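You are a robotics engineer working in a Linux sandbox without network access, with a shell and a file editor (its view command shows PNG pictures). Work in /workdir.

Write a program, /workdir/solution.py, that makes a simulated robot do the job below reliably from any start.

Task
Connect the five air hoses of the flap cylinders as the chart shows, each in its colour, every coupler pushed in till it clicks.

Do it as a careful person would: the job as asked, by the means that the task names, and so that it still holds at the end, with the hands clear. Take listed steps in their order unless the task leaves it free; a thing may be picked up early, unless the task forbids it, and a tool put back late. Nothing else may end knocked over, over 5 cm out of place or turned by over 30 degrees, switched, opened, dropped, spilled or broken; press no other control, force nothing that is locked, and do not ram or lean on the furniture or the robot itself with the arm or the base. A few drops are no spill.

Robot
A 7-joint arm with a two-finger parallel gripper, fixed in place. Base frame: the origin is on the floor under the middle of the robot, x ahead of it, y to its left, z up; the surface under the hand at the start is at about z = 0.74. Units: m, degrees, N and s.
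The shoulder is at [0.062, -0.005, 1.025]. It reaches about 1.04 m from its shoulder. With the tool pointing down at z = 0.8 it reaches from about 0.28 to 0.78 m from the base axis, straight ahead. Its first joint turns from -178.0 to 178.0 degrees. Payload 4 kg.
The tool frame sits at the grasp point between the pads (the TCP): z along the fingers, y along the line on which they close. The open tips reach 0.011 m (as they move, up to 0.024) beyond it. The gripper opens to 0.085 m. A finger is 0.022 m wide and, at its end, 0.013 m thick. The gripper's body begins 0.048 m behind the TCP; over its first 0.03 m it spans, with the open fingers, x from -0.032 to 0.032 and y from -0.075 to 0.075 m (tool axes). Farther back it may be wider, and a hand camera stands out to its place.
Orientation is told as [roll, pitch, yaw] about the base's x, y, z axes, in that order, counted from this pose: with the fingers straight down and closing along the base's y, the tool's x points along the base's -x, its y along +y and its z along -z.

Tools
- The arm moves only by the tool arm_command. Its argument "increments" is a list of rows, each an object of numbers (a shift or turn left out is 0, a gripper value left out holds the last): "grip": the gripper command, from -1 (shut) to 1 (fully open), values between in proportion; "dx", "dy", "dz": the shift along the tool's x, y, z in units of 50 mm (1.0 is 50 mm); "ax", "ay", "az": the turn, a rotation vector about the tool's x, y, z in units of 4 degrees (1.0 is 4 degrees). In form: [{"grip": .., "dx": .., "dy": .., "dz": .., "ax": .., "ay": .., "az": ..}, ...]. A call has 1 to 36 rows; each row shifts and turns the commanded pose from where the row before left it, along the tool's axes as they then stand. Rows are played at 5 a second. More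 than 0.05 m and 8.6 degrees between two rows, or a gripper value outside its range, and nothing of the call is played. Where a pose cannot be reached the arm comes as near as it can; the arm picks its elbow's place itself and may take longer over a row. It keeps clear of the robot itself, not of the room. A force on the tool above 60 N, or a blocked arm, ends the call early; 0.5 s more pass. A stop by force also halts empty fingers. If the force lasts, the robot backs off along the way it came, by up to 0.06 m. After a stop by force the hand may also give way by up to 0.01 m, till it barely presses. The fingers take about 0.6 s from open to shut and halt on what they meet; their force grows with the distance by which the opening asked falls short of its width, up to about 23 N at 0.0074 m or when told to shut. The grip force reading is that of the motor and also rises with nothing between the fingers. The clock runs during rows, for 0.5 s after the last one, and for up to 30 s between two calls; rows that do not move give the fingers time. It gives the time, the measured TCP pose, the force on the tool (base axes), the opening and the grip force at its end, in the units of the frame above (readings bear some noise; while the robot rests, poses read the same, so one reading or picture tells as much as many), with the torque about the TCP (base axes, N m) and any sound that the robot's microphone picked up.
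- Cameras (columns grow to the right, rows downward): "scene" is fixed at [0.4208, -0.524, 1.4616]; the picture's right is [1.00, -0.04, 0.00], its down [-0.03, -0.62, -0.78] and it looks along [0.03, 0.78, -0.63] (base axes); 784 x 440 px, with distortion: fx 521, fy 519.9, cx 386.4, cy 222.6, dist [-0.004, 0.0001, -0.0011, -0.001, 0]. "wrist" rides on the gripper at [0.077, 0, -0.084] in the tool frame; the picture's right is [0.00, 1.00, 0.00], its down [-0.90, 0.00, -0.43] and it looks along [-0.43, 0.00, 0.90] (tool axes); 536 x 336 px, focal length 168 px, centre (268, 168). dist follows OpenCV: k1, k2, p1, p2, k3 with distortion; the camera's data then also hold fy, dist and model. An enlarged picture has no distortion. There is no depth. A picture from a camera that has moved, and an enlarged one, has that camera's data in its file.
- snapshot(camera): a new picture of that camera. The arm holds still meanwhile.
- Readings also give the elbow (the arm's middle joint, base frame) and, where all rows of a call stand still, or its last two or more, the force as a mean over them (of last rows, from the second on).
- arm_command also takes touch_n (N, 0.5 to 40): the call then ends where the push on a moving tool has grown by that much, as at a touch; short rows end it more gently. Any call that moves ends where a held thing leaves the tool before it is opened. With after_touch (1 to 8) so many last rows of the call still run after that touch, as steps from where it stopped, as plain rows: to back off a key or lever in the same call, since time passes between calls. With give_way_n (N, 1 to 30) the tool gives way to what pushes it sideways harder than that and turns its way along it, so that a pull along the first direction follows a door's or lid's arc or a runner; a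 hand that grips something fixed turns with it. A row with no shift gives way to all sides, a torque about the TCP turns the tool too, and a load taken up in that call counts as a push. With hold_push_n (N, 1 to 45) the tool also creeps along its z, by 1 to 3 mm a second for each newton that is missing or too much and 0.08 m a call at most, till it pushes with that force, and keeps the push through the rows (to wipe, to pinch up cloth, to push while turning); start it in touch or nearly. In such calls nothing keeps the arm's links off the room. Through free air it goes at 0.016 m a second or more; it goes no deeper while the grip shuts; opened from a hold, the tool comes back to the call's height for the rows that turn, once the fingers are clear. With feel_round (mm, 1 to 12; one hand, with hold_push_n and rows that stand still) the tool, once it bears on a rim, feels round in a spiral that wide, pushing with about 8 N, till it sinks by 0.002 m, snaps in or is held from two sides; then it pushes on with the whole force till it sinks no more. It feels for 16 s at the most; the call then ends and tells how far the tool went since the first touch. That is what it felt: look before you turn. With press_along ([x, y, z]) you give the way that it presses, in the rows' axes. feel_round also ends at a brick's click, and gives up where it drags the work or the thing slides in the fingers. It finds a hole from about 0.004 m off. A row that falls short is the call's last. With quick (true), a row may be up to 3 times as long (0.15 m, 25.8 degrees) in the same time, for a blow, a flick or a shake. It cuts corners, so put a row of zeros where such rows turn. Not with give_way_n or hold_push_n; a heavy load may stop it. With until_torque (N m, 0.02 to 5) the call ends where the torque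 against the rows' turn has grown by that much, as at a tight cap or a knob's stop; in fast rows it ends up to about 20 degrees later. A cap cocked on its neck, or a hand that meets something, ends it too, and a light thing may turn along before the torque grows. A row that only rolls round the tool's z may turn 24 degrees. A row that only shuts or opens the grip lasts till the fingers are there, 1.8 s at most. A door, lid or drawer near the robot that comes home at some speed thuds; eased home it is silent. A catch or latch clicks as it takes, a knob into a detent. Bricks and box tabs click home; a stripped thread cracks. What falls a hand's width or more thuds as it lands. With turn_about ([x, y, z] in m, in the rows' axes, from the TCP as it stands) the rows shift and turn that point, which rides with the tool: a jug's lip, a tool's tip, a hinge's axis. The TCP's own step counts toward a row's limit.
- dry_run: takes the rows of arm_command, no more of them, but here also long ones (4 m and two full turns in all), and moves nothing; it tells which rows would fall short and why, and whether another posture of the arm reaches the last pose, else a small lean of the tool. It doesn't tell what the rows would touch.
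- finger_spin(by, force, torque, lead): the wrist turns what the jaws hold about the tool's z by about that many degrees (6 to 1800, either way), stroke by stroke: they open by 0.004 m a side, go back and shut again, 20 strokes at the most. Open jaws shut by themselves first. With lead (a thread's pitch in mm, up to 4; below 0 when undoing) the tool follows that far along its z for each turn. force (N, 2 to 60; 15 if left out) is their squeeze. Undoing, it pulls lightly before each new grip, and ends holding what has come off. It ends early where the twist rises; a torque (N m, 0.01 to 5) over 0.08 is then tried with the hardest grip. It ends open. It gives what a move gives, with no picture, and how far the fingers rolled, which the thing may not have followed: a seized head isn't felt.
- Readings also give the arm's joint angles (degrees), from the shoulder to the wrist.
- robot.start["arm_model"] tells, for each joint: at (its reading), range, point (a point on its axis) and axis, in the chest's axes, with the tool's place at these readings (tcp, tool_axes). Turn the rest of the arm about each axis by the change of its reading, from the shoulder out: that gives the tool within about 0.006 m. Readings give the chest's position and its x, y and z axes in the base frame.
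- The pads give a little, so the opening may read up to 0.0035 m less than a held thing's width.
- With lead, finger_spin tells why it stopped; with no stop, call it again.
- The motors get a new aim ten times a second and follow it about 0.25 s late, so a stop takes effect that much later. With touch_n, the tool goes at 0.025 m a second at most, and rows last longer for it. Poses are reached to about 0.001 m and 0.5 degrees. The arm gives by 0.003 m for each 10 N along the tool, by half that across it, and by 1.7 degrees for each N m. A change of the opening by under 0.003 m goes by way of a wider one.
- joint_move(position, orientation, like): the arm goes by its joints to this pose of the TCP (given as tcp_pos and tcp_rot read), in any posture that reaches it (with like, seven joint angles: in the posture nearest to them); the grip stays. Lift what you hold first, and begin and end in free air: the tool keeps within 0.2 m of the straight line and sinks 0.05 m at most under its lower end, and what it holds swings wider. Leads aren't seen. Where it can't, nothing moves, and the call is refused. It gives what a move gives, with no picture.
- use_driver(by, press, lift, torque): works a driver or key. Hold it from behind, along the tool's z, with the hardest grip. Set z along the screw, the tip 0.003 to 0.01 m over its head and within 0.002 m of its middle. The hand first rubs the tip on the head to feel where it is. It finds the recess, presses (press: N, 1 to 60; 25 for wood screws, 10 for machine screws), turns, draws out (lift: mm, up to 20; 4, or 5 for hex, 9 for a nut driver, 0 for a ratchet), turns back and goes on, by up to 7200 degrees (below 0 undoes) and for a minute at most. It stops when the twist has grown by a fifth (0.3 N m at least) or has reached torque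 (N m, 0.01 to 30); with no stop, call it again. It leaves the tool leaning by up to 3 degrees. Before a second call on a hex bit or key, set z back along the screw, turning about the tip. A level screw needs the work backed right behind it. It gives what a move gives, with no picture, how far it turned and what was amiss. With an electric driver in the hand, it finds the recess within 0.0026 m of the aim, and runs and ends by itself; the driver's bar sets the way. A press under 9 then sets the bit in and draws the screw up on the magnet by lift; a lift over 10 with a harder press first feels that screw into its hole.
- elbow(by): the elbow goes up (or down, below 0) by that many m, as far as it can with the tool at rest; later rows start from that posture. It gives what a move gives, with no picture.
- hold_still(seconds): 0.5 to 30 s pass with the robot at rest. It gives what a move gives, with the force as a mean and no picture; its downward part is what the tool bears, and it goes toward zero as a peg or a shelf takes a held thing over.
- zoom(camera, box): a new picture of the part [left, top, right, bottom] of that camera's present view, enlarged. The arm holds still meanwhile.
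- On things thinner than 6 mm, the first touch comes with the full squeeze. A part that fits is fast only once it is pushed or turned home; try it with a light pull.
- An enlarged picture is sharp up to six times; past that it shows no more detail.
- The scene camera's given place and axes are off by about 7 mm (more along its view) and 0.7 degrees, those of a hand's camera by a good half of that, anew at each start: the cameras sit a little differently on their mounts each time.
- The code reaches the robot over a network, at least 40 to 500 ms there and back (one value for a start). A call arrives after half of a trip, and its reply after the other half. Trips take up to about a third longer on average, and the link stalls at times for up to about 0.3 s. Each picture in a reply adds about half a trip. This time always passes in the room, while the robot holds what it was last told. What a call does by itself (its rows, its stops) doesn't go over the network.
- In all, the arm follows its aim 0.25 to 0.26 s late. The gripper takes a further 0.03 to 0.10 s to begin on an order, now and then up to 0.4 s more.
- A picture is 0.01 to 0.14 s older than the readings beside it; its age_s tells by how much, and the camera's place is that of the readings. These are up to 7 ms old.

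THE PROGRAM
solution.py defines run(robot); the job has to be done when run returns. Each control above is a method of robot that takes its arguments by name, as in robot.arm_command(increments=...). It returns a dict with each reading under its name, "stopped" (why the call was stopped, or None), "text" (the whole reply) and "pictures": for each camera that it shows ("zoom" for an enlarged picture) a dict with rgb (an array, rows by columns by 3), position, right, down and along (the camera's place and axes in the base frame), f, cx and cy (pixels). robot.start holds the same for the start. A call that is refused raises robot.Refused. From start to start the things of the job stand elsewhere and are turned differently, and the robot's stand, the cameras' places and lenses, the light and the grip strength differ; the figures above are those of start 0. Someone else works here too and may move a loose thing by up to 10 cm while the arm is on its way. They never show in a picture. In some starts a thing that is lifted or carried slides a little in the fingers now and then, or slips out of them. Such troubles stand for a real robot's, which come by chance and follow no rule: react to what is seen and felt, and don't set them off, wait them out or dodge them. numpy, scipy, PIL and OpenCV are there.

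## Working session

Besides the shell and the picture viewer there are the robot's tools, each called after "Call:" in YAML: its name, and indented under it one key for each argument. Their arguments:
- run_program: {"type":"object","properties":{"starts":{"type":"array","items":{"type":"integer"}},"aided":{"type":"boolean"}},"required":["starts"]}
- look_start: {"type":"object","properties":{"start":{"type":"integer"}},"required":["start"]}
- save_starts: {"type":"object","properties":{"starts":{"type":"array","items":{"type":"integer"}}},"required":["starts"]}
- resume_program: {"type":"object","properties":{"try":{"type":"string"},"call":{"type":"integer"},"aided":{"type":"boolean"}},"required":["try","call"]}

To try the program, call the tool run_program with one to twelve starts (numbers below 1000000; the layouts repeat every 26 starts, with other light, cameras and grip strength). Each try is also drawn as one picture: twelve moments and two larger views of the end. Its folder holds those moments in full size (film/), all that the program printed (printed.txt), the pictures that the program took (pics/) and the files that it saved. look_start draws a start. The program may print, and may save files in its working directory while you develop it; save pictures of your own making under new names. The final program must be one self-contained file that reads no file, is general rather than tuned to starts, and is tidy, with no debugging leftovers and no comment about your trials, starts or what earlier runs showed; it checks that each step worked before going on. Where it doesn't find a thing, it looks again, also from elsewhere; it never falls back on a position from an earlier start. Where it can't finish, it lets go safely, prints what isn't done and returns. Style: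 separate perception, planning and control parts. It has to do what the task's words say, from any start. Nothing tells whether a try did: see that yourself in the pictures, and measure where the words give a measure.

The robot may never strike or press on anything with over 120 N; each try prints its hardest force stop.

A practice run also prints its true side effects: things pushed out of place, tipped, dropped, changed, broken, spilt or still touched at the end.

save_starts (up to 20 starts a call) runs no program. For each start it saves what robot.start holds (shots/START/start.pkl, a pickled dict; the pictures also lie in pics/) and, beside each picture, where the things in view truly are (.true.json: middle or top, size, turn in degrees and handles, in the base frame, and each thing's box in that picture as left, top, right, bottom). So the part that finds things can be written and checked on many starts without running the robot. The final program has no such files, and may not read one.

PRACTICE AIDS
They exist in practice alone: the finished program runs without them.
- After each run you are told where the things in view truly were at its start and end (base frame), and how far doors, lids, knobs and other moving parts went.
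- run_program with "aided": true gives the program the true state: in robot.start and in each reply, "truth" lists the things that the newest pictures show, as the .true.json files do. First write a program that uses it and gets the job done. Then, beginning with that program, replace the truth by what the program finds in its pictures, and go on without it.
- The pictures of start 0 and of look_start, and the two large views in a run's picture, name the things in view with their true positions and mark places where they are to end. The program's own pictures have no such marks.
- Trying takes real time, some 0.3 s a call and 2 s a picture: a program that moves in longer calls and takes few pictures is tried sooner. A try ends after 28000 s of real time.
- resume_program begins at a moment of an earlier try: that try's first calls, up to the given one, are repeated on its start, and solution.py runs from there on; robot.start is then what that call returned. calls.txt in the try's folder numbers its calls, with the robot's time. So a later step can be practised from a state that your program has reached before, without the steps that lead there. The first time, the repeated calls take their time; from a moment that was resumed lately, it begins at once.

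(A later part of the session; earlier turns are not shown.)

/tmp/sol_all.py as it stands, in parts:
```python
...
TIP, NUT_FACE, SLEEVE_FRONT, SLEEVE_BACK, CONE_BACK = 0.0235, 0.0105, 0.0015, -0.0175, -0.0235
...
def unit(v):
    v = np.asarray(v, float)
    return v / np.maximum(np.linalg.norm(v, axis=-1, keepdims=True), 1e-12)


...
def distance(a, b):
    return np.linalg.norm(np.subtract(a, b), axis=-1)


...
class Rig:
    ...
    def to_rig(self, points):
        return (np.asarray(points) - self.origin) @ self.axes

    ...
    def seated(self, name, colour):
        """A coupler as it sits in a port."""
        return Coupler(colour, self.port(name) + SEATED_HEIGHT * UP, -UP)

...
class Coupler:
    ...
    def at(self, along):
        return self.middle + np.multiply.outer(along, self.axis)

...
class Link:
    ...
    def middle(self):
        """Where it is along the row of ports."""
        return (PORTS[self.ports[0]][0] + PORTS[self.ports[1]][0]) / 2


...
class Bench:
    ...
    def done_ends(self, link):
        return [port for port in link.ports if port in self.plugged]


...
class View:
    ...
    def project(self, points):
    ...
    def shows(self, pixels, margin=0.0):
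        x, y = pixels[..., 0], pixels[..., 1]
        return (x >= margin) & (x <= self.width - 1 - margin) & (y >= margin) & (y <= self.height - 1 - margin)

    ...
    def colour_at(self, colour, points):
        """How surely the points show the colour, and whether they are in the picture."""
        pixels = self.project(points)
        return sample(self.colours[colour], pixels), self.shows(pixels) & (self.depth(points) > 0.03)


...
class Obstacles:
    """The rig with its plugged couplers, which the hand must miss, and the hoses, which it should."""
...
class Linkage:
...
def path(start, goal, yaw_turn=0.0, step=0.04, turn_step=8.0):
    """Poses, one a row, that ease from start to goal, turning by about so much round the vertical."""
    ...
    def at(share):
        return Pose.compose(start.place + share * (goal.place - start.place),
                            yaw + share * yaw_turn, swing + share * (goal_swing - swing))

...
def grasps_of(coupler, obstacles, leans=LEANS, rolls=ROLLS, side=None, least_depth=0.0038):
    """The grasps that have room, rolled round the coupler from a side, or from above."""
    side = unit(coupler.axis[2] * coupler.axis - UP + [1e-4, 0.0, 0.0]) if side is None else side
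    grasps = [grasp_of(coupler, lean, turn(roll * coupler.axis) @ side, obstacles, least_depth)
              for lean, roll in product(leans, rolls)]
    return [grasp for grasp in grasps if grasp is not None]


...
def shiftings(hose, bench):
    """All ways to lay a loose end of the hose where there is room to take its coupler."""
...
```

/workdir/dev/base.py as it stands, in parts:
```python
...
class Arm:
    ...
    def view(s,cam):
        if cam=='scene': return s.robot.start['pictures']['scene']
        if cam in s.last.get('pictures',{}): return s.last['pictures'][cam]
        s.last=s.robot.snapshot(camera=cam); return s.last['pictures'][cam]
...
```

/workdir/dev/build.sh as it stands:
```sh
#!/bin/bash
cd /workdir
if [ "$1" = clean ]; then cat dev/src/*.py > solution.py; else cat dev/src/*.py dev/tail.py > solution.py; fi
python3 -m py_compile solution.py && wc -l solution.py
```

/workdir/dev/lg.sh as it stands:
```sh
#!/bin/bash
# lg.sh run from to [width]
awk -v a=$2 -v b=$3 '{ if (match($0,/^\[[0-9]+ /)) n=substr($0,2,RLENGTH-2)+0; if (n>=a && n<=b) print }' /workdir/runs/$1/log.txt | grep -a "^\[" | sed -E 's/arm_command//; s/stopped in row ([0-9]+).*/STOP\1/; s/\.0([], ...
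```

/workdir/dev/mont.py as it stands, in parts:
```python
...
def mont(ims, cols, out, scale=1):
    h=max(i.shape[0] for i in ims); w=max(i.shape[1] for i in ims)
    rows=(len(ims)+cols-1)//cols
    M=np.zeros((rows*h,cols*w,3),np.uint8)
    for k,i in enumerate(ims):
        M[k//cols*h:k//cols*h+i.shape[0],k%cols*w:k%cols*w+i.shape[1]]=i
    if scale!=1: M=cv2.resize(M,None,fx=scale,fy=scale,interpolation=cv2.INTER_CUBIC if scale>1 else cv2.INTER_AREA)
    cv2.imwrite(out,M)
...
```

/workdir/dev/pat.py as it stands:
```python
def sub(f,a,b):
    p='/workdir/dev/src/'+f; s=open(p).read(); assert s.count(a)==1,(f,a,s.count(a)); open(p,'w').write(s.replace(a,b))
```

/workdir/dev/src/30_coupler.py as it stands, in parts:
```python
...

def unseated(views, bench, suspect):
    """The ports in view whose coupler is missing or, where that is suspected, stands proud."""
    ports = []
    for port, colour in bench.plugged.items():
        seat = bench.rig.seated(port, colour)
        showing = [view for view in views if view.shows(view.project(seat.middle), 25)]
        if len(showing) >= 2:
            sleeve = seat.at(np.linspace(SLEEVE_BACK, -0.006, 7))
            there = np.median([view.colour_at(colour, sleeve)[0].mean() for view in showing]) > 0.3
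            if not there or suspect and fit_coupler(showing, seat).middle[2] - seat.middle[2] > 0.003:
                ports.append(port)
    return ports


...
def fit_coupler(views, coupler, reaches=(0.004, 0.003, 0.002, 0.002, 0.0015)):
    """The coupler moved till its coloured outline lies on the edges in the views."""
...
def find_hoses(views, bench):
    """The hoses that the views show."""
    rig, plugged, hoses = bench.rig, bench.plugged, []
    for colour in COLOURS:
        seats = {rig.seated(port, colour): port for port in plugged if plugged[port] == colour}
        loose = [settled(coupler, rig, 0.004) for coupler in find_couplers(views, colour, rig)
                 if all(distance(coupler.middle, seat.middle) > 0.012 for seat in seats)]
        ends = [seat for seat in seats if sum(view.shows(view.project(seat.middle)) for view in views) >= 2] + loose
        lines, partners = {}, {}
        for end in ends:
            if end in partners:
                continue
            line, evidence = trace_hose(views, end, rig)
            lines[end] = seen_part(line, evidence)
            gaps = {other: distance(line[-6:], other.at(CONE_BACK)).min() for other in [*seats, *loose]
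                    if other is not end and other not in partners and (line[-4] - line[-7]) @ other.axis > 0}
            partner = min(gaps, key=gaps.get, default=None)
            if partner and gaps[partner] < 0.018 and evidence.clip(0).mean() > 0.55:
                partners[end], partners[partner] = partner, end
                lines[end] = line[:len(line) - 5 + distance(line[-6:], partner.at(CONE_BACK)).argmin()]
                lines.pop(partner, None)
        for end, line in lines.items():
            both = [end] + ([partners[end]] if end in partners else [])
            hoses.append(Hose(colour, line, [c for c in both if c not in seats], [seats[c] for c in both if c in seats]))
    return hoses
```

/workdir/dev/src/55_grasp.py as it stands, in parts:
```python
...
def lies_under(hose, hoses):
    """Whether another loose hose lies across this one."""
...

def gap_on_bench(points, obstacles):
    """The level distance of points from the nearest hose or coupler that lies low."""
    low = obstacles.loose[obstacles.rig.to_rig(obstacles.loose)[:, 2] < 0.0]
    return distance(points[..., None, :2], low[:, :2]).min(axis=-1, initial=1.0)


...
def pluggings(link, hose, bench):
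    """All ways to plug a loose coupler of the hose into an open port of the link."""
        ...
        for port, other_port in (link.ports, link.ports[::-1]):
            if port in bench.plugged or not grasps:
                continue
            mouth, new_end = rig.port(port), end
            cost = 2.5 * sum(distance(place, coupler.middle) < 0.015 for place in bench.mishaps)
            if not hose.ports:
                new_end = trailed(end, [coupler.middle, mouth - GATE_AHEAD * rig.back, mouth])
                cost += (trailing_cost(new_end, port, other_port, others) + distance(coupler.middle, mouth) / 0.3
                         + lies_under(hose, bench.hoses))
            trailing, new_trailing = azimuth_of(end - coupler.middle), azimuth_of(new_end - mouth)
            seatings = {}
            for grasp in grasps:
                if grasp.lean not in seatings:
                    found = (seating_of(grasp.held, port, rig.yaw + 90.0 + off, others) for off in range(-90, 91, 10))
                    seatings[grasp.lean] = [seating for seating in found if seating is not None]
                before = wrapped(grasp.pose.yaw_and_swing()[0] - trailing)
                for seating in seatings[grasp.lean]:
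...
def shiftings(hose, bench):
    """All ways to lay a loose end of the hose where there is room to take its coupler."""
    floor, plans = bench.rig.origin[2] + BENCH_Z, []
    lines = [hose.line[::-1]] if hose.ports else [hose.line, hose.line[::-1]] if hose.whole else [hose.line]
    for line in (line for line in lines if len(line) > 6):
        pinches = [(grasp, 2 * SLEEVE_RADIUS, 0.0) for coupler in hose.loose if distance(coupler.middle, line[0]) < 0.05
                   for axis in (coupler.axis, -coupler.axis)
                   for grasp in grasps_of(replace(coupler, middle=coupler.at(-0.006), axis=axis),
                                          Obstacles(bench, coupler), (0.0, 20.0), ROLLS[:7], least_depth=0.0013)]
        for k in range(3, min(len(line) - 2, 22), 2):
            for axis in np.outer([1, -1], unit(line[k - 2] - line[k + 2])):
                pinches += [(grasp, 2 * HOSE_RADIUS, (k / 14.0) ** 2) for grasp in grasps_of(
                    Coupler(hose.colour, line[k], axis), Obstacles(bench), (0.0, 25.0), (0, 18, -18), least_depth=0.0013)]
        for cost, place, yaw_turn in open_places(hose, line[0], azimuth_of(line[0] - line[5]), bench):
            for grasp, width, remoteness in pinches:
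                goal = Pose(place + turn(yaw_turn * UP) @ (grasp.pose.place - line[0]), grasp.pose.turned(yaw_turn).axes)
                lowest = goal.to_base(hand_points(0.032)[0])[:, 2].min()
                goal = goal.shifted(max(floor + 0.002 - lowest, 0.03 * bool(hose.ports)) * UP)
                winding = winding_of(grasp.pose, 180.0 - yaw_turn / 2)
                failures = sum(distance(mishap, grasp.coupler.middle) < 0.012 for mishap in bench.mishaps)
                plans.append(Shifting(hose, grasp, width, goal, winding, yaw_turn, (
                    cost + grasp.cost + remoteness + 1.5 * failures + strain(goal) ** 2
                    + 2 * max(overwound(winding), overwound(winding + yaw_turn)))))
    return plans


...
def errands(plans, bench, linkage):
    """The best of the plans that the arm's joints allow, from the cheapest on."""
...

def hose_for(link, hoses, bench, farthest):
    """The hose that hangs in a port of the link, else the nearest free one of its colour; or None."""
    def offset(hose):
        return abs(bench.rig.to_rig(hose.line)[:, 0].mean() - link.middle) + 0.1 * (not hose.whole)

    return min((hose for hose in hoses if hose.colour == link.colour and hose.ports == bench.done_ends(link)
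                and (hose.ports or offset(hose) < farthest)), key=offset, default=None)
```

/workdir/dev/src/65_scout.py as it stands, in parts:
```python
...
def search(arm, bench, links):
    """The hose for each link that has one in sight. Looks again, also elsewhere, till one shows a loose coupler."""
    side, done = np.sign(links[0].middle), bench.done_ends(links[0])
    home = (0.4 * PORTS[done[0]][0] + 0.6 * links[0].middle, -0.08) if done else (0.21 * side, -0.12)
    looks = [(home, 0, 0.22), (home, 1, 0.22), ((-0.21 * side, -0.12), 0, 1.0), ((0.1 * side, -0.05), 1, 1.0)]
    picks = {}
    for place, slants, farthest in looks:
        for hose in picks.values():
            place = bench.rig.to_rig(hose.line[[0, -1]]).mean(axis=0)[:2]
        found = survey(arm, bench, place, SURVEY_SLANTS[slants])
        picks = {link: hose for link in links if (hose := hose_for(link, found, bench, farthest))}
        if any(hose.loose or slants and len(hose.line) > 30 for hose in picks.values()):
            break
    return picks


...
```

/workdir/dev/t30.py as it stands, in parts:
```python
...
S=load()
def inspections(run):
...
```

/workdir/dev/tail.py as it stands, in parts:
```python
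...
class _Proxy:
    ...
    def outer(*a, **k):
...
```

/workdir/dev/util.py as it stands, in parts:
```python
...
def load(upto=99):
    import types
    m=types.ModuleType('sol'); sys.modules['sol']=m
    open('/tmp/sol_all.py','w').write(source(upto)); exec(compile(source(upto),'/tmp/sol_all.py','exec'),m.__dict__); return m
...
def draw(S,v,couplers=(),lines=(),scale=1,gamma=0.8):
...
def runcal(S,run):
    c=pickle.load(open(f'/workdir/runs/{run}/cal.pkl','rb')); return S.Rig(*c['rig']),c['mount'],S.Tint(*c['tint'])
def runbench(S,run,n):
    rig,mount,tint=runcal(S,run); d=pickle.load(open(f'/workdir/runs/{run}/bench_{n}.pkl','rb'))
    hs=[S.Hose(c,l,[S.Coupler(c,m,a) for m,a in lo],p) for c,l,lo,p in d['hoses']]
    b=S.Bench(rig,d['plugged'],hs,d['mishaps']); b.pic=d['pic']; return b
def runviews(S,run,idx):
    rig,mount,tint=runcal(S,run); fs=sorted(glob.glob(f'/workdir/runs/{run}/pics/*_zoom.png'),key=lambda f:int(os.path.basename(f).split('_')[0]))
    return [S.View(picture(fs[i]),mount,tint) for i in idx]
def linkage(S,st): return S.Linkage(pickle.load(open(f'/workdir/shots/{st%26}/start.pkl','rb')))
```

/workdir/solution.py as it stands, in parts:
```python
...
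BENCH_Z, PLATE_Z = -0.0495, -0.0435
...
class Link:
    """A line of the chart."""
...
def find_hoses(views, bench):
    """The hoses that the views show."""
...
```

View /tmp/a.png

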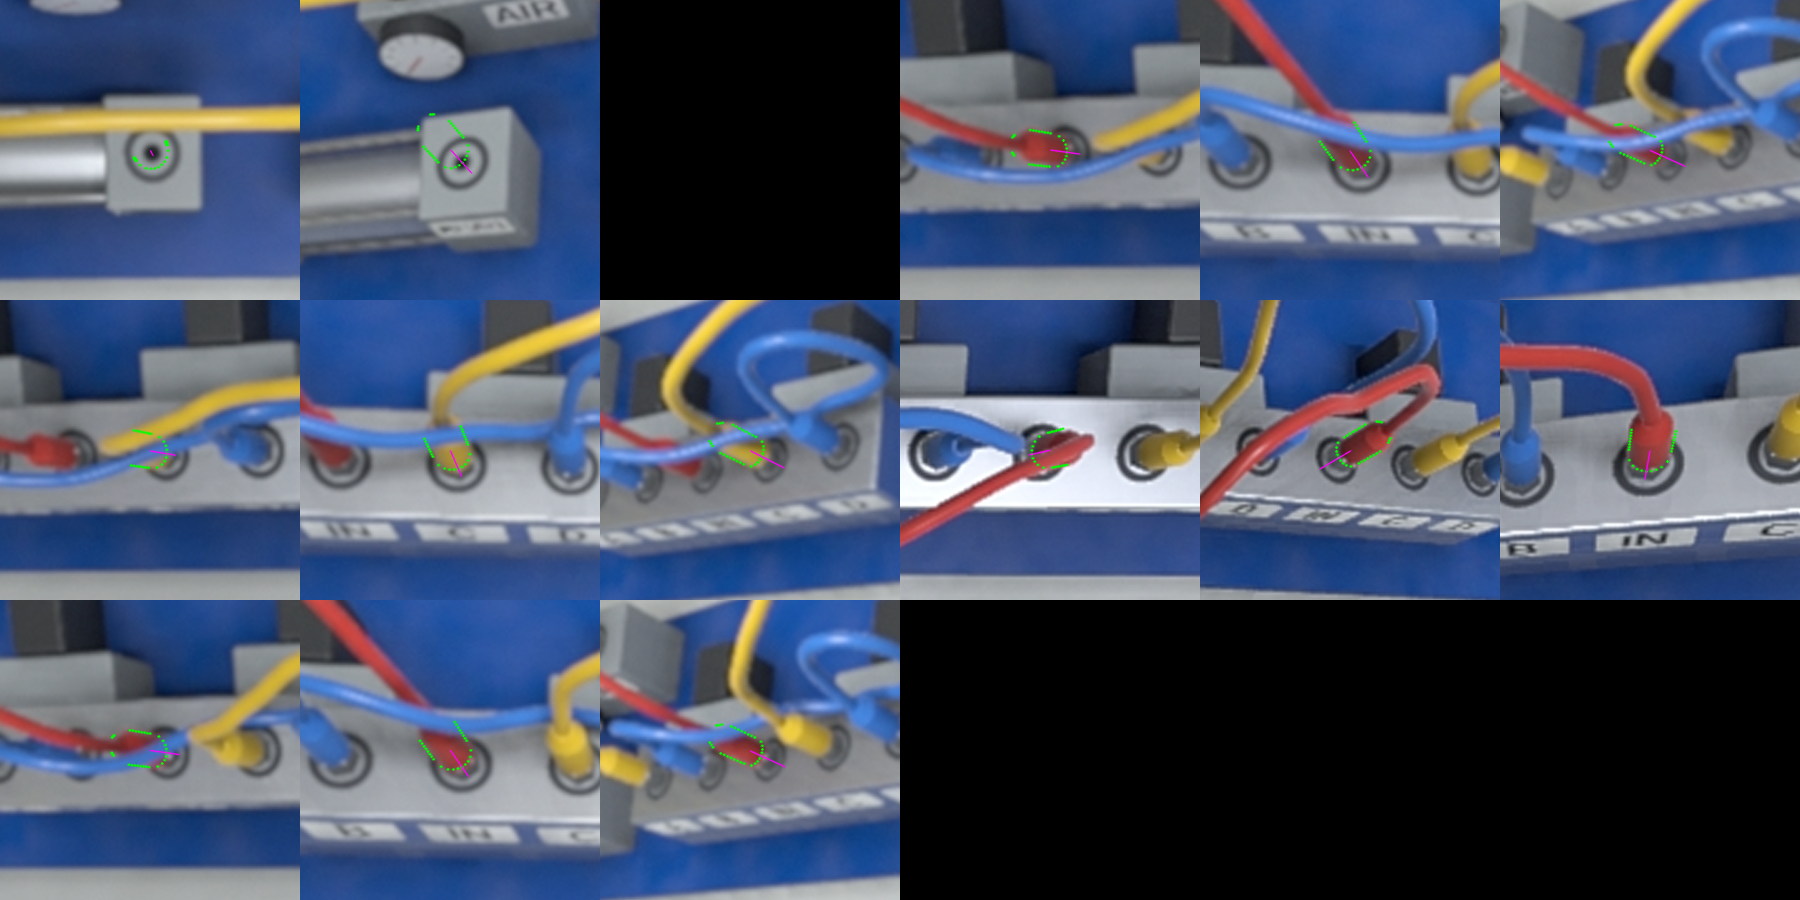

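```bash
cd /workdir/dev; cat > t32.py <<'EOF'
from t30 import *
from itertools import product
SP=np.array(list(product(np.linspace(-0.016,0.0,6),(-0.005,-0.0025,0,0.0025,0.005))))
def share(v,seat):
    side=S.unit(np.cross(seat.axis,seat.middle-v.place))
    return v.colour_at(seat.colour,seat.at(SP[:,0])+SP[:,1:]*side)[0].mean()
lo=[];hi=[]
for run in sorted(os.path.basename(r) for r in glob.glob('/workdir/runs/014_*')):
    if not os.path.exists(f'/workdir/runs/{run}/cal.pkl'): continue
    rig=runcal(S,run)[0]
    for n,idx,pl,out in inspections(run):
        vs=runviews(S,run,idx); row=[]
        for port in S.PORTS:
            colour=pl.get(port) or {'A':'yellow','left ROD':'yellow','C':'yellow','right ROD':'yellow','IN':'red','AIR':'red'}.get(port,'blue')
            seat=rig.seated(port,colour); sh=[v for v in vs if v.shows(v.project(seat.middle),25)]
            if len(sh)<2: continue
            own=[share(v,seat) for v in sh]
            if port in pl and np.mean(own)<0.65 or port not in pl: row.append(f"{port}{'' if port in pl else '(open)'} {np.round(own,2)}")
        if row: print(run,n,' | '.join(row))
EOF
python3 t32.py
```

```text
014_start0 346 AIR [1.   0.18 0.48]
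014_start0 446 AIR(open) [0. 0. 0.]
014_start0 452 IN(open) [1. 1. 1.] | right REAR [0.   0.94 0.99]
014_start0 521 IN(open) [0. 0. 0.]
014_start0 527 IN(open) [0. 0. 0.] | right REAR [0.01 0.95 0.99]
014_start0 574 right REAR [0.   0.96 0.99]
014_start1 371 IN(open) [0. 0.] | AIR(open) [0. 0.]
014_start1 377 IN(open) [0. 0. 0.]
014_start1 467 IN(open) [0. 0.] | AIR(open) [0. 0.]
014_start1 473 IN(open) [0. 0. 0.]
014_start1 479 IN(open) [0. 0. 0.] | AIR(open) [0. 0. 0.]
014_start1 485 IN(open) [0. 0. 0.]
014_start18 398 B(open) [0.52 0.   0.  ]
014_start18 404 A [0.28 1.  ] | B(open) [0.6  0.   0.26]
014_start24 382 left REAR [0. 0.]
014_start24 388 IN [1.   0.2  0.18] | C [0.41 0.26 0.44] | right REAR(open) [0.   0.   0.02]
014_start24 465 left REAR(open) [0. 0.]
014_start24 471 C(open) [0.28 0.88 0.83] | right REAR(open) [0.   0.   0.03]
014_start24 568 left REAR(open) [0. 0.]
014_start24 574 C(open) [0. 0. 0.] | right REAR(open) [0.   0.   0.03]
014_start24 581 left REAR(open) [0. 0.]
014_start24 587 C(open) [0. 0. 0.] | right REAR(open) [0.   0.   0.04]
014_start24 713 left REAR(open) [0. 0.] | IN [0.23 1.  ]
014_start24 719 IN [0.39 0.65 0.66] | right REAR(open) [0.   0.   0.04]
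014_start24 726 left REAR(open) [0. 0.] | IN [0.25 1.  ]
014_start24 732 IN [0.41 0.61 0.64] | right REAR(open) [0.   0.   0.04]
014_start4 412 AIR [1.   0.28]
014_start8 335 AIR [1.   0.23 0.06]
014_start8 372 AIR(open) [0. 0. 0.]
```

```bash
cd /workdir/dev; cat > p1.py <<'EOF'
from pat import sub
sub('30_coupler.py','''def unseated(views, bench, suspect):
    """The ports in view whose coupler is missing or, where that is suspected, stands proud."""
    ports = []
    for port, colour in bench.plugged.items():
        seat = bench.rig.seated(port, colour)
        showing = [view for view in views if view.shows(view.project(seat.middle), 25)]
        if len(showing) >= 2:
            sleeve = seat.at(np.linspace(SLEEVE_BACK, -0.006, 7))
            there = np.median([view.colour_at(colour, sleeve)[0].mean() for view in showing]) > 0.3
            if not there or suspect and fit_coupler(showing, seat).middle[2] - seat.middle[2] > 0.003:
                ports.append(port)
    return ports
''','''def sleeve_share(view, coupler):
    """The share of the coupler's sleeve that shows its colour."""
    along, aside = np.array([*product(np.linspace(-0.016, 0.0, 6), np.linspace(-0.005, 0.005, 5))]).T
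    side = unit(np.cross(coupler.axis, coupler.middle - view.place))
    return view.colour_at(coupler.colour, coupler.at(along) + np.outer(aside, side))[0].mean()


def unseated(views, bench, suspect):
    """The ports in view whose coupler is missing or, where that is suspected, is hardly seen or stands proud."""
    ports = []
    for port, colour in bench.plugged.items():
        seat = bench.rig.seated(port, colour)
        showing = [view for view in views if view.shows(view.project(seat.middle), 25)]
        if len(showing) >= 2:
            share = np.mean([sleeve_share(view, seat) for view in showing])
            if share < 0.15 or suspect and (share < 0.33 or fit_coupler(showing, seat).middle[2] - seat.middle[2] > 0.0028):
                ports.append(port)
    return ports
''')
sub('30_coupler.py','''                 if all(distance(coupler.middle, seat.middle) > 0.012 for seat in seats)]''',
'''                 if all(distance(coupler.at(-0.008), seat.at(np.linspace(-0.05, 0.0, 6))).min() > 0.015 for seat in seats)]''')
sub('55_grasp.py','''def hose_for(link, hoses, bench, farthest):
    """The hose that hangs in a port of the link, else the nearest free one of its colour; or None."""
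    def offset(hose):
        return abs(bench.rig.to_rig(hose.line)[:, 0].mean() - link.middle) + 0.1 * (not hose.whole)

    return min((hose for hose in hoses if hose.colour == link.colour and hose.ports == bench.done_ends(link)
                and (hose.ports or offset(hose) < farthest)), key=offset, default=None)
''','''def hose_for(link, hoses, bench, anywhere):
    """The hose that hangs in a port of the link, else the nearest free one of its colour on its side; or None."""
    def place(hose):
        return bench.rig.to_rig(hose.line)[:, 0].mean()

    return min((hose for hose in hoses if hose.colour == link.colour and hose.ports == bench.done_ends(link)
                and (hose.ports or anywhere or np.sign(link.middle) * place(hose) > -0.03)),
               key=lambda hose: abs(place(hose) - link.middle) + 0.1 * (not hose.whole), default=None)
''')
sub('65_scout.py','''    looks = [(home, 0, 0.22), (home, 1, 0.22), ((-0.21 * side, -0.12), 0, 1.0), ((0.1 * side, -0.05), 1, 1.0)]
    picks = {}
    for place, slants, farthest in looks:''','''    looks = [(home, 0), (home, 1), ((0.36 * side, -0.22), 0), ((-0.21 * side, -0.12), 0), ((0.1 * side, -0.05), 1)]
    picks = {}
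    for count, (place, slants) in enumerate(looks):''')
sub('65_scout.py','hose_for(link, found, bench, farthest))}','hose_for(link, found, bench, anywhere=count > 2))}')
EOF
python3 p1.py; grep -a -A8 "survey" ../runs/014_start24/log.txt | grep -av "^\[.*\] *\. " | head -120 | cut -c1-220
```

```text
[27 78s] survey cpu 1.5 
      red n=43 [] [-0.106, -0.184, -0.042] ax [0.99, 0.15, 0.0] err [-1.1, -0.6, 0.8] tilt 90/90 | [-0.481, -0.241, -0.042] ax [-0.99, -0.15, 0.0] err [-0.7, -0.0, 0.8] tilt 90/90
      blue n=43 [] [-0.109, -0.129, -0.042] ax [0.96, -0.28, 0.0] err [-0.8, -1.1, 0.8] tilt 90/90 | [-0.48, -0.05, -0.042] ax [-0.98, 0.22, 0.0] err [-0.6, -0.9, 0.8] tilt 90/90
      yellow n=43 [] [-0.023, -0.166, -0.042] ax [0.98, -0.2, 0.0] err [-0.4, -0.7, 0.8] tilt 90/90 | [-0.389, -0.082, -0.039] ax [-0.93, 0.18, 0.31] err [0.8, -2.8, 4.1] tilt 90/108
[27 78s] errands cpu 1.1 273 plans, errands [1.9, 2.2, 2.3]
[27 78s] REFUSED joint_move it found no way there; nothing moved
[28 86s] REFUSED joint_move it found no way there; nothing moved
--
[52 135s] survey cpu 1.6 
      red n=43 [] [-0.156, -0.177, -0.042] ax [0.99, 0.15, 0.0] err [-0.6, -0.9, 0.8] tilt 90/90 | [-0.534, -0.185, -0.042] ax [-0.99, 0.14, 0.0] err [0.4, 0.0, 0.8] tilt 90/90
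      blue n=43 [] [-0.109, -0.129, -0.042] ax [0.96, -0.29, 0.0] err [-0.5, -1.5, 0.8] tilt 90/90 | [-0.479, -0.05, -0.042] ax [-0.98, 0.22, 0.0] err [-0.1, -1.6, 0.8] tilt 90/90
      yellow n=43 [] [-0.022, -0.166, -0.042] ax [0.98, -0.2, 0.0] err [-0.2, -1.0, 0.8] tilt 90/90 | [-0.392, -0.081, -0.042] ax [-0.98, 0.2, 0.0] err [-0.3, -0.3, 0.8] tilt 90/90
[52 135s] REFUSED joint_move it found no way there; nothing moved
[52 135s] REFUSED joint_move it found no way there; nothing moved
[53 140s] REFUSED joint_move it found no way there; nothing moved
--
[58 150s] survey cpu 0.3 
[64 162s] survey cpu 2.8 
      blue n=43 [] [0.411, -0.349, -0.1] ax [-0.09, -0.79, -0.61] err [-2.9, -1.9, 2.4] tilt 46/52 | [0.422, 0.009, -0.042] ax [0.2, 0.98, 0.0] err [1.7, -1.7, -0.2] tilt 85/90
      blue n=43 [] [0.404, -0.264, -0.041] ax [-0.02, 0.9, 0.43] err [51.9, 64.1, 61.5] tilt 46/116
      yellow n=9 [] [-0.023, -0.166, -0.042] ax [0.97, -0.24, 0.0] err [-0.5, -0.5, 0.8] tilt 90/90
      yellow n=43 [] [0.073, -0.154, -0.042] ax [-1.0, -0.1, 0.0] err [0.2, -0.9, 0.8] tilt 89/90 | [0.454, -0.139, -0.042] ax [1.0, 0.09, 0.0] err [1.5, -2.2, 0.8] tilt 86/90
--
[70 176s] survey cpu 3.2 
      red n=43 [] [-0.157, -0.178, -0.047] ax [0.97, 0.11, -0.21] err [-1.3, -1.0, -3.3] tilt 90/78
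      blue n=43 [] [-0.48, -0.05, -0.042] ax [-0.98, 0.2, 0.0] err [-0.6, -1.0, 0.8] tilt 90/90 | [-0.108, -0.13, -0.042] ax [0.95, -0.3, 0.0] err [-0.1, -2.1, 0.8] tilt 90/90
      yellow n=43 [] [-0.023, -0.167, -0.042] ax [0.97, -0.22, 0.0] err [-0.6, -0.9, 0.8] tilt 90/90 | [-0.392, -0.081, -0.042] ax [-0.98, 0.22, 0.0] err [-0.5, -0.1, 0.8] tilt 90/90
      yellow n=27 [] [0.076, -0.154, -0.042] ax [-1.0, -0.09, 0.0] err [1.7, -2.9, 0.8] tilt 89/90
[70 176s] errands cpu 0.7 52 plans, errands [2.4, 2.5, 2.9]
[70 176s] REFUSED joint_move it found no way there; nothing moved
[71 184s] REFUSED joint_move it found no way there; nothing moved
--
[108 250s] survey cpu 2.3 
      red n=43 ['IN'] [-0.225, -0.131, -0.034] ax [-0.63, -0.48, -0.61] err [-0.7, -1.0, -0.4] tilt 48/53
      blue n=34 [] [-0.107, -0.129, -0.042] ax [0.97, -0.26, 0.0] err [0.7, -2.4, 0.8] tilt 90/90
      yellow n=43 [] [-0.023, -0.166, -0.042] ax [0.98, -0.2, 0.0] err [-0.4, -0.4, 0.8] tilt 90/90 | [-0.392, -0.081, -0.042] ax [-0.97, 0.24, 0.0] err [-0.3, 0.1, 0.8] tilt 90/90
      yellow n=28 [] [0.074, -0.154, -0.042] ax [-1.0, -0.1, 0.0] err [0.5, -1.9, 0.8] tilt 89/90
[108 250s] errands cpu 0.6 114 plans, errands [1.8, 1.9, 3.6]
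--
[136 314s] survey cpu 1.8 
      red n=2 ['IN'] 
      blue n=43 [] [-0.11, -0.129, -0.042] ax [0.96, -0.27, 0.0] err [-0.8, -1.0, 0.8] tilt 90/90 | [-0.48, -0.05, -0.042] ax [-0.97, 0.23, 0.0] err [-0.3, -1.1, 0.8] tilt 90/90
      yellow n=43 [] [-0.023, -0.166, -0.042] ax [0.98, -0.2, 0.0] err [-0.4, -0.6, 0.8] tilt 90/90 | [-0.393, -0.081, -0.042] ax [-0.98, 0.2, 0.0] err [-0.9, 0.2, 0.8] tilt 90/90
[136 314s] errands cpu 0.9 378 plans, errands [1.7, 1.8, 2.5]
--
[164 378s] survey cpu 2.5 
      red n=7 ['IN'] 
      red n=17 ['AIR'] 
      blue n=43 [] [-0.111, -0.129, -0.047] ax [0.96, -0.2, -0.19] err [-1.3, 0.9, -3.9] tilt 90/79 | [-0.48, -0.05, -0.042] ax [-0.98, 0.22, 0.0] err [-0.8, -0.3, 0.8] tilt 90/90
      yellow n=43 ['A'] 
      yellow n=5 [] [0.073, -0.154, -0.042] ax [-1.0, -0.06, 0.0] err [-0.5, -0.7, 0.8] tilt 89/90
[164 378s] REFUSED joint_move it found no way there; nothing moved
[165 385s] REFUSED joint_move it found no way there; nothing moved
--
[170 394s] survey cpu 0.3 
[176 407s] survey cpu 2.6 
      red n=10 ['IN'] 
      blue n=43 [] [0.41, -0.348, -0.097] ax [-0.13, -0.83, -0.53] err [-3.0, 0.1, 5.2] tilt 46/58 | [0.422, 0.009, -0.042] ax [0.24, 0.97, 0.0] err [1.8, -2.8, -0.2] tilt 85/90
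      blue n=43 [] [0.405, -0.268, -0.042] ax [0.33, 0.94, 0.0] err [49.9, 60.1, 59.8] tilt 46/90
      yellow n=43 [] [0.073, -0.154, -0.042] ax [-1.0, -0.07, 0.0] err [0.0, -0.4, 0.8] tilt 89/90 | [0.454, -0.139, -0.042] ax [1.0, 0.07, 0.0] err [1.5, -2.6, 0.8] tilt 86/90
--
[182 421s] survey cpu 3.2 
      red n=42 ['IN', 'AIR'] 
      red n=3 [] [-0.003, 0.004, 0.037] ax [-0.25, 0.27, 0.93] err [0.3, 5.0, 26.5] tilt 0/158
      blue n=43 [] [-0.11, -0.129, -0.042] ax [0.97, -0.23, 0.0] err [-0.9, 0.1, 0.8] tilt 90/90 | [-0.48, -0.05, -0.042] ax [-0.98, 0.21, 0.0] err [-0.6, 0.0, 0.8] tilt 90/90
      yellow n=43 ['A'] 
      yellow n=27 [] [0.076, -0.154, -0.042] ax [-1.0, -0.06, 0.0] err [2.3, -2.8, 0.8] tilt 89/90
[182 421s] errands cpu 0.0 0 plans, errands []
[182 421s] errands cpu 0.2 106 plans, errands [1.1, 1.1, 1.2]
--
[197 461s] survey cpu 2.2 
      red n=6 ['IN'] 
      red n=16 ['AIR'] 
      blue n=42 [] [-0.11, -0.129, -0.047] ax [0.96, -0.2, -0.21] err [-1.3, 0.8, -3.7] tilt 90/78 | [-0.478, -0.051, -0.042] ax [-0.98, 0.21, 0.0] err [0.3, -1.7, 0.8] tilt 90/90
      yellow n=43 ['A'] [-0.269, -0.177, -0.034] ax [-0.32, -0.74, -0.59] err [-1.9, -2.0, -1.1] tilt 46/54
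      yellow n=5 [] [0.073, -0.154, -0.042] ax [-1.0, -0.05, 0.0] err [-0.5, -0.7, 0.8] tilt 89/90
[197 461s] errands cpu 0.5 440 plans, errands [0.3, 0.7, 0.7]
--
[225 523s] survey cpu 2.9 
      red n=2 ['IN'] 
      blue n=43 [] [-0.11, -0.129, -0.042] ax [0.97, -0.23, 0.0] err [-1.0, -0.1, 0.8] tilt 90/90 | [-0.479, -0.05, -0.042] ax [-0.98, 0.22, 0.0] err [-0.4, -0.8, 0.8] tilt 90/90
      yellow n=42 ['left ROD', 'A'] 
      yellow n=43 [] [-0.084, -0.0, 0.043] ax [0.18, 0.05, 0.98] err [2.8, -3.8, 32.0] tilt 1/169
[225 523s] errands cpu 1.5 174 plans, errands [2.3, 3.2, 3.3]
[225 523s] REFUSED joint_move it found no way there; nothing moved
[226 533s] REFUSED joint_move it found no way there; nothing moved
--
[255 602s] survey cpu 3.4 
      red n=19 ['IN'] 
      red n=7 ['AIR'] 
      blue n=43 ['left REAR'] [-0.005, -0.149, -0.033] ax [0.49, -0.6, -0.63] err [-0.5, -2.2, -3.2] tilt 36/51
      blue n=43 [] [-0.189, -0.0, 0.036] ax [-0.42, 0.07, 0.91] err [-3.5, 2.1, 24.1] tilt 0/155
      yellow n=42 ['A', 'left ROD'] 
      yellow n=17 [] [0.076, -0.154, -0.042] ax [-1.0, -0.09, 0.0] err [1.6, -3.0, 0.8] tilt 89/90
[255 602s] errands cpu 1.4 90 plans, errands [2.6, 3.1, 3.7]
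--
[284 661s] survey cpu 4.0 
      red n=9 ['IN'] 
      blue n=2 ['B'] 
      blue n=43 [] [0.411, -0.349, -0.099] ax [-0.11, -0.79, -0.61] err [-3.0, -1.3, 3.1] tilt 46/53 | [0.422, 0.009, -0.042] ax [0.16, 0.99, 0.0] err [2.1, -1.7, -0.2] tilt 85/90
      blue n=43 [] [0.405, -0.262, -0.041] ax [0.02, 0.92, 0.4] err [54.2, 64.9, 61.1] tilt 46/114
      yellow n=43 [] [0.073, -0.154, -0.042] ax [-1.0, -0.1, 0.0] err [0.1, -0.7, 0.8] tilt 89/90 | [0.454, -0.139, -0.039] ax [0.83, 0.07, 0.56] err [1.3, -2.6, 4.4] tilt 86/124
[284 661s] errands cpu 1.5 109 plans, errands [3.2, 6.9, 7.2]
--
[313 732s] survey cpu 3.3 
      red n=14 ['IN'] 
      blue n=19 ['B'] 
      blue n=43 [] [0.456, -0.138, -0.042] ax [0.71, 0.7, 0.0] err [-1.2, 0.0, 0.8] tilt 87/90
      yellow n=13 ['A'] 
      yellow n=42 ['C'] [0.276, -0.135, -0.028] ax [0.47, -0.75, -0.47] err [-3.5, -2.6, 4.5] tilt 45/62
[313 732s] errands cpu 0.9 288 plans, errands [0.2, 0.4, 0.5]
--
[340 788s] survey cpu 3.7 
      red n=9 ['IN'] 
      blue n=5 ['B'] 
      blue n=43 [] [0.457, -0.138, -0.042] ax [0.75, 0.66, 0.0] err [-0.6, -0.7, 0.8] tilt 87/90
      yellow n=42 ['C', 'right ROD'] 
      yellow n=3 [] [0.042, 0.005, 0.033] ax [-0.38, 0.6, 0.71] err [1.5, 4.5, 22.3] tilt 1/135
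--
[346 806s] survey cpu 4.9 
```

View /workdir/shots/24/pics/000_scene.png

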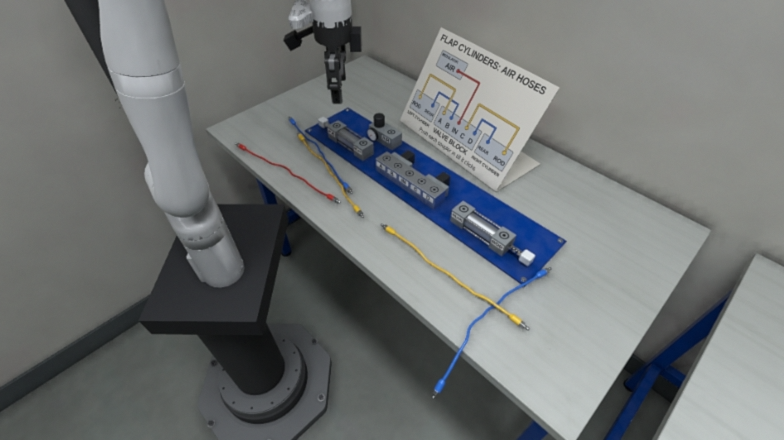

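```bash
cd /workdir; dev/lg.sh 014_start24 27 58 170; grep -a -c "survey cpu 0\.[0-4] $" runs/014_*/log.txt
```

```text
[27 78s] . zoom #11
[27 78s] survey cpu 1.5 
[27 78s] errands cpu 1.1 273 plans, errands [1.9, 2.2, 2.3]
[27 78s] REFUSED joint_move it found no way there; nothing moved
[28 86s] . joint_move 0 [0.2653, 0.3589, 1.0808] [8, 0, -177] F [-0.4, 0.1, 1.3] op 0.0851 gf 0.1 j [73, 19, 15, 78, -0, 91, -56] 
[28 86s] REFUSED joint_move it found no way there; nothing moved
[29 88s] . joint_move 0 [0.2319, 0.3697, 1.0693] [6, 11, 164] F [-0.7, 0.2, -0.1] op 0.0851 gf 0.0 j [90, 18, 23, 83, 5, 86, -84] 
[29 88s] REFUSED joint_move it found no way there; nothing moved
[30 90s] . joint_move 0 [0.2155, 0.3736, 1.0659] [2, 16, 155] F [0.4, 1.1, 0.2] op 0.0851 gf 0.0 j [97, 17, 26, 86, 8, 83, -99] 
[30 90s] REFUSED joint_move it found no way there; nothing moved
[30 90s] REFUSED joint_move it found no way there; nothing moved
[30 90s] REFUSED joint_move it found no way there; nothing moved
[31 91s] . joint_move 0 [0.2109, 0.3751, 1.0653] [1, 17, 152] F [0.7, -0.5, 0.1] op 0.0851 gf 0.1 j [99, 17, 26, 86, 9, 82, -103] 
[31 91s] REFUSED joint_move it found no way there; nothing moved
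[32 92s] . joint_move 0 [0.209, 0.3751, 1.0655] [0, 17, 151] F [-1.2, 0.9, 0.1] op 0.0851 gf 0.0 j [99, 17, 26, 87, 9, 82, -104] 
[32 92s] REFUSED joint_move it found no way there; nothing moved
[32 92s] REFUSED joint_move it found no way there; nothing moved
[32 92s] REFUSED joint_move it found no way there; nothing moved
[33 94s] . joint_move 0 [0.2067, 0.3754, 1.0651] [-1, 17, 150] F [0.2, 0.1, 0] op 0.0851 gf 0.1 j [100, 17, 26, 87, 10, 82, -107] 
[33 94s] REFUSED joint_move it found no way there; nothing moved
[34 94s] . joint_move 0 [0.2054, 0.3755, 1.065] [-1, 18, 149] F [-0.4, -0.1, -0.1] op 0.0851 gf 0.0 j [101, 17, 26, 87, 10, 82, -108] 
[34 94s] REFUSED joint_move it found no way there; nothing moved
[34 94s] errands cpu 0.2 117 plans, errands [0.5, 0.6, 0.6]
[35 100s] . joint_move 0 [0.2294, 0.2955, 1.0488] [6, 12, 143] F [0.3, -0.5, -1.2] op 0.0851 gf 0.2 j [69, 11, 0, 95, 10, 83, -108] 
[36 100s] . dry_run 
[37 101s] . 1 [0.2293, 0.2955, 1.0484] [6, 12, 143] F [0.4, -0.5, 0.8] op 0.0316 gf 0.0 j [69, 12, 0, 95, 10, 83, -108] 
[38 104s] . 13 [0.2743, 0.2447, 0.8068] [0, 20, 143] F [-0.4, -0.3, 0.7] op 0.0316 gf 0.1 j [73, 30, 8, 127, 31, 31, -130] 
[38 104s] begin cpu 0.0 SHIFT red w 0.014 to [-0.17, -0.18, -0.02] from [-0.112, -0.185, -0.042] lean 20 op 0.032 tilt 20 wind 77 turn 0 cost 0.5 (g 0.2) #0
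[39 106s] . 4 [0.2776, 0.2429, 0.7851] [-0, 20, 144] F [0, -0.5, -0.3] op 0.0316 gf 0.0 j [74, 34, 10, 128, 33, 26, -132] 
[40 107s] . 6 {'touch_n': 4.0} [0.2787, 0.2425, 0.7671] [-0, 20, 144] F [0, -0.6, 0.2] op 0.0316 gf 0.0 j [75, 37, 12, 129, 34, 22, -134] 
[41 108s] . 1 [0.2786, 0.2424, 0.767] [-0, 20, 144] F [0.5, -0.2, -0.2] op 0.0138 gf 21.4 j [75, 37, 12, 129, 34, 22, -134] 
[42 112s] . 13 [0.2478, 0.2823, 0.7891] [0, 20, 144] F [0.2, 0.4, -0.2] op 0.0138 gf 22.2 j [78, 35, 6, 123, 30, 33, -136] 
[43 114s] . 7 {'touch_n': 3.0} [0.2477, 0.2823, 0.7687] [0, 20, 144] F [0.5, -0.5, -0.9] op 0.0138 gf 21.6 j [79, 38, 8, 123, 31, 30, -138] 
[44 115s] . 1 [0.2478, 0.2824, 0.7688] [0, 20, 144] F [1, -0.2, 1.4] op 0.0235 gf 0.1 j [79, 38, 8, 123, 31, 30, -138] 
[45 118s] . 12 [0.1924, 0.3342, 1.0454] [3, 10, 143] F [-0.2, 0.2, 0.1] op 0.0235 gf 0.1 j [73, 13, -3, 93, 9, 81, -115] 
[45 118s] REFUSED joint_move it found no way there; nothing moved
[46 120s] . joint_move 0 [0.1468, 0.3019, 1.0743] [2, 16, -176] F [0.1, 0.8, 0.3] op 0.0235 gf 0.1 j [78, 0, -12, 103, 17, 78, -90] OFF [88, 0, -1, 103, 17, 78, -89]
[46 120s] REFUSED joint_move it found no way there; nothing moved
[47 122s] . joint_move 0 [0.1311, 0.2853, 1.0855] [4, 21, -154] F [0.7, 0, 0.1] op 0.0235 gf 0.0 j [87, -6, -9, 108, 21, 76, -76] 
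[47 122s] REFUSED joint_move it found no way there; nothing moved
[48 123s] . joint_move 0 [0.1256, 0.2772, 1.0898] [6, 22, -143] F [-0.9, 0.9, -0.2] op 0.0235 gf 0.1 j [97, -9, -4, 111, 23, 75, -71] 
[48 123s] REFUSED joint_move it found no way there; nothing moved
[49 131s] . joint_move 0 [0.2795, 0.1176, 1.0454] [-34, 20, -146] F [0.8, 0.3, -0.4] op 0.0235 gf 0.0 j [-11, -2, 6, 123, -35, 80, 71] 
[50 131s] . zoom #12
[51 135s] . joint_move 0 [0.3388, 0.3214, 1.1241] [-12, -9, -136] F [0.2, 0.6, 0.1] op 0.0235 gf 0.1 j [40, 22, -2, 67, -11, 101, 1] 
[52 135s] . zoom #13
[52 135s] survey cpu 1.6 
[52 135s] REFUSED joint_move it found no way there; nothing moved
[52 135s] REFUSED joint_move it found no way there; nothing moved
[53 140s] . joint_move 0 [0.1618, 0.3331, 1.0816] [9, -14, -140] F [0.4, 0.4, 0.5] op 0.0235 gf 0.1 j [70, 18, -3, 81, 0, 98, -32] 
[53 140s] REFUSED joint_move it found no way there; nothing moved
[54 142s] . joint_move 0 [0.0962, 0.308, 1.0656] [19, -10, -141] F [0.8, -0.3, -0.3] op 0.0235 gf 0.1 j [85, 15, -4, 89, 6, 96, -49] 
[54 142s] REFUSED joint_move it found no way there; nothing moved
[55 145s] . joint_move 0 [0.2186, 0.2207, 1.1054] [-11, 17, -138] F [-0.1, 1, 0] op 0.0235 gf 0.1 j [41, -19, -1, 114, -12, 68, 5] 
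[56 145s] . zoom #14
[56 145s] REFUSED joint_move it found no way there; nothing moved
[57 148s] . joint_move 0 [0.1705, 0.298, 1.0749] [9, 0, -132] F [0.5, 0.1, -0.5] op 0.0235 gf 0.0 j [76, 4, -2, 97, 8, 83, -31] 
[57 148s] REFUSED joint_move it found no way there; nothing moved
[58 150s] . joint_move 0 [0.1237, 0.3489, 1.0633] [23, 3, -130] F [-0.4, 0.5, -0.3] op 0.0235 gf 0.0 j [92, 16, -4, 89, 19, 90, -49] 
[58 150s] REFUSED joint_move it found no way there; nothing moved
[58 150s] REFUSED joint_move it found no way there; nothing moved
[58 150s] survey cpu 0.3 
runs/014_start0/log.txt:0
runs/014_start1/log.txt:9
runs/014_start12/log.txt:0
runs/014_start13/log.txt:0
runs/014_start15/log.txt:0
runs/014_start18/log.txt:0
runs/014_start21/log.txt:0
runs/014_start23/log.txt:3
runs/014_start24/log.txt:4
runs/014_start4/log.txt:0
runs/014_start8/log.txt:0
runs/014_start9/log.txt:0
```

```bash
cd /workdir/dev; cat > p2.py <<'EOF'
from pat import sub
sub('55_grasp.py','''def gap_on_bench(points, obstacles):''','''def overhangs(hose, rig):
    """Whether the hose hangs over the bench's edge."""
    return rig.to_rig(hose.line)[:, 2].min() < BENCH_Z - 0.015


def gap_on_bench(points, obstacles):''')
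sub('55_grasp.py','''                         + lies_under(hose, bench.hoses))''','''                         + lies_under(hose, bench.hoses) - 3.0 * overhangs(hose, rig))''')
sub('55_grasp.py','''        for k in range(3, min(len(line) - 2, 22), 2):
            for axis in np.outer([1, -1], unit(line[k - 2] - line[k + 2])):''','''        for k in (k for k in range(3, min(len(line) - 2, 22), 2) if line[k, 2] < floor + 0.2):
            for axis in np.outer([1, -1], unit(line[k - 2] - line[k + 2])):''')
EOF
python3 p2.py; ./build.sh; python3 -m pyflakes ../solution.py 2>/dev/null | head; cat > t33.py <<'EOF'
from util import *
S=load()
run='014_start24'; b=runbench(S,run,284); L=linkage(S,24); rig=b.rig
vs=runviews(S,run,range(b.pic-3,b.pic)); b.hoses=S.find_hoses(vs,b)
for h in b.hoses: print(h.colour,len(h.line),h.ports,[rig.to_rig(c.middle).round(3) for c in h.loose],S.overhangs(h,rig),S.lies_under(h,b.hoses))
links=[S.Link('blue',('D','right REAR')),S.Link('yellow',('C','right ROD'))]
picks={l:S.hose_for(l,b.hoses,b,False) for l in links}
for l,h in picks.items():
    es=S.errands(S.pluggings(l,h,b),b,L)
    for e in es[:4]: print(l,round(e.cost,2),rig.to_rig(e.plan.grasp.coupler.middle).round(3),e.plan.seating.port,round(e.plan.grasp.cost,1))
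mont([draw(S,v,[c for h in b.hoses for c in h.loose],[h.line for h in b.hoses]) for v in vs],3,'/tmp/a.png',1)
EOF
python3 t33.py
```

```text
2092 solution.py
red 9 ['IN'] [] False False
blue 2 ['B'] [] False False
blue 43 [] [array([ 0.411, -0.349, -0.099]), array([ 0.422,  0.009, -0.042])] True True
blue 43 [] [array([ 0.405, -0.262, -0.041])] True False
yellow 43 [] [array([ 0.073, -0.154, -0.042]), array([ 0.454, -0.139, -0.039])] False False
yellow hose from C to right ROD 3.21 [ 0.073 -0.154 -0.042] C 0.1
yellow hose from C to right ROD 6.91 [ 0.073 -0.154 -0.042] right ROD 0.1
yellow hose from C to right ROD 7.22 [ 0.073 -0.154 -0.042] right ROD 0.1
```

View /tmp/a.png

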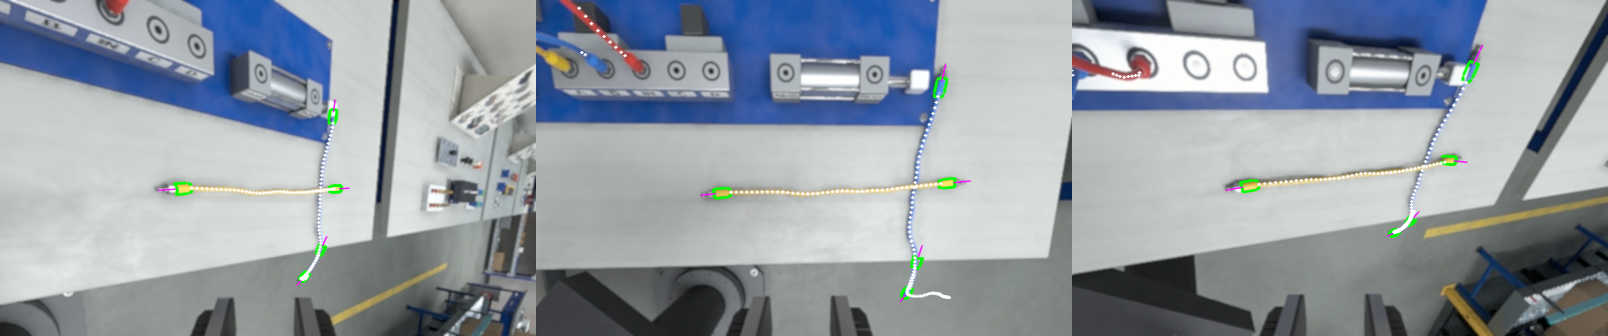

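```bash
cd /workdir/dev; cat >> t33.py <<'EOF'
l=links[0]; h=picks[l]
for c in h.loose:
    gs=S.grasps_of(c,S.Obstacles(b,c)); print(len(gs),[round(g.cost,1) for g in gs][:10], rig.to_rig(c.middle), c.axis@rig.axes)
ps=S.pluggings(l,h,b); print(len(ps),sorted(round(p.cost,1) for p in ps)[:5])
es=S.errands(S.shiftings(h,b),b,L)
for e in es[:4]: p=e.plan; print(round(e.cost,2),rig.to_rig(p.grasp.coupler.middle).round(3),p.width,rig.to_rig(p.goal.place).round(3),p.yaw_turn)
print(rig.to_rig(S.SHOULDER))
EOF
python3 t33.py
```

```text
red 9 ['IN'] [] False False
blue 2 ['B'] [] False False
blue 43 [] [array([ 0.411, -0.349, -0.099]), array([ 0.422,  0.009, -0.042])] True True
blue 43 [] [array([ 0.405, -0.262, -0.041])] True False
yellow 43 [] [array([ 0.073, -0.154, -0.042]), array([ 0.454, -0.139, -0.039])] False False
yellow hose from C to right ROD 3.21 [ 0.073 -0.154 -0.042] C 0.1
yellow hose from C to right ROD 6.91 [ 0.073 -0.154 -0.042] right ROD 0.1
yellow hose from C to right ROD 7.22 [ 0.073 -0.154 -0.042] right ROD 0.1
0 [] [ 0.41099573 -0.34881259 -0.09916609] [-0.10586657 -0.78844085 -0.60593176]
0 [] [ 0.42184061  0.00948143 -0.0425    ] [0.16282638 0.98665474 0.        ]
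0 []
2.46 [ 0.406 -0.052 -0.04 ] 0.006 [ 0.289 -0.14  -0.022] -55.0
2.95 [ 0.398 -0.083 -0.042] 0.006 [ 0.267 -0.148 -0.023] -55.0
3.06 [ 0.41  -0.037 -0.038] 0.006 [ 0.313 -0.131 -0.023] -55.0
[-0.10757546 -0.51195525  0.23473712]
```

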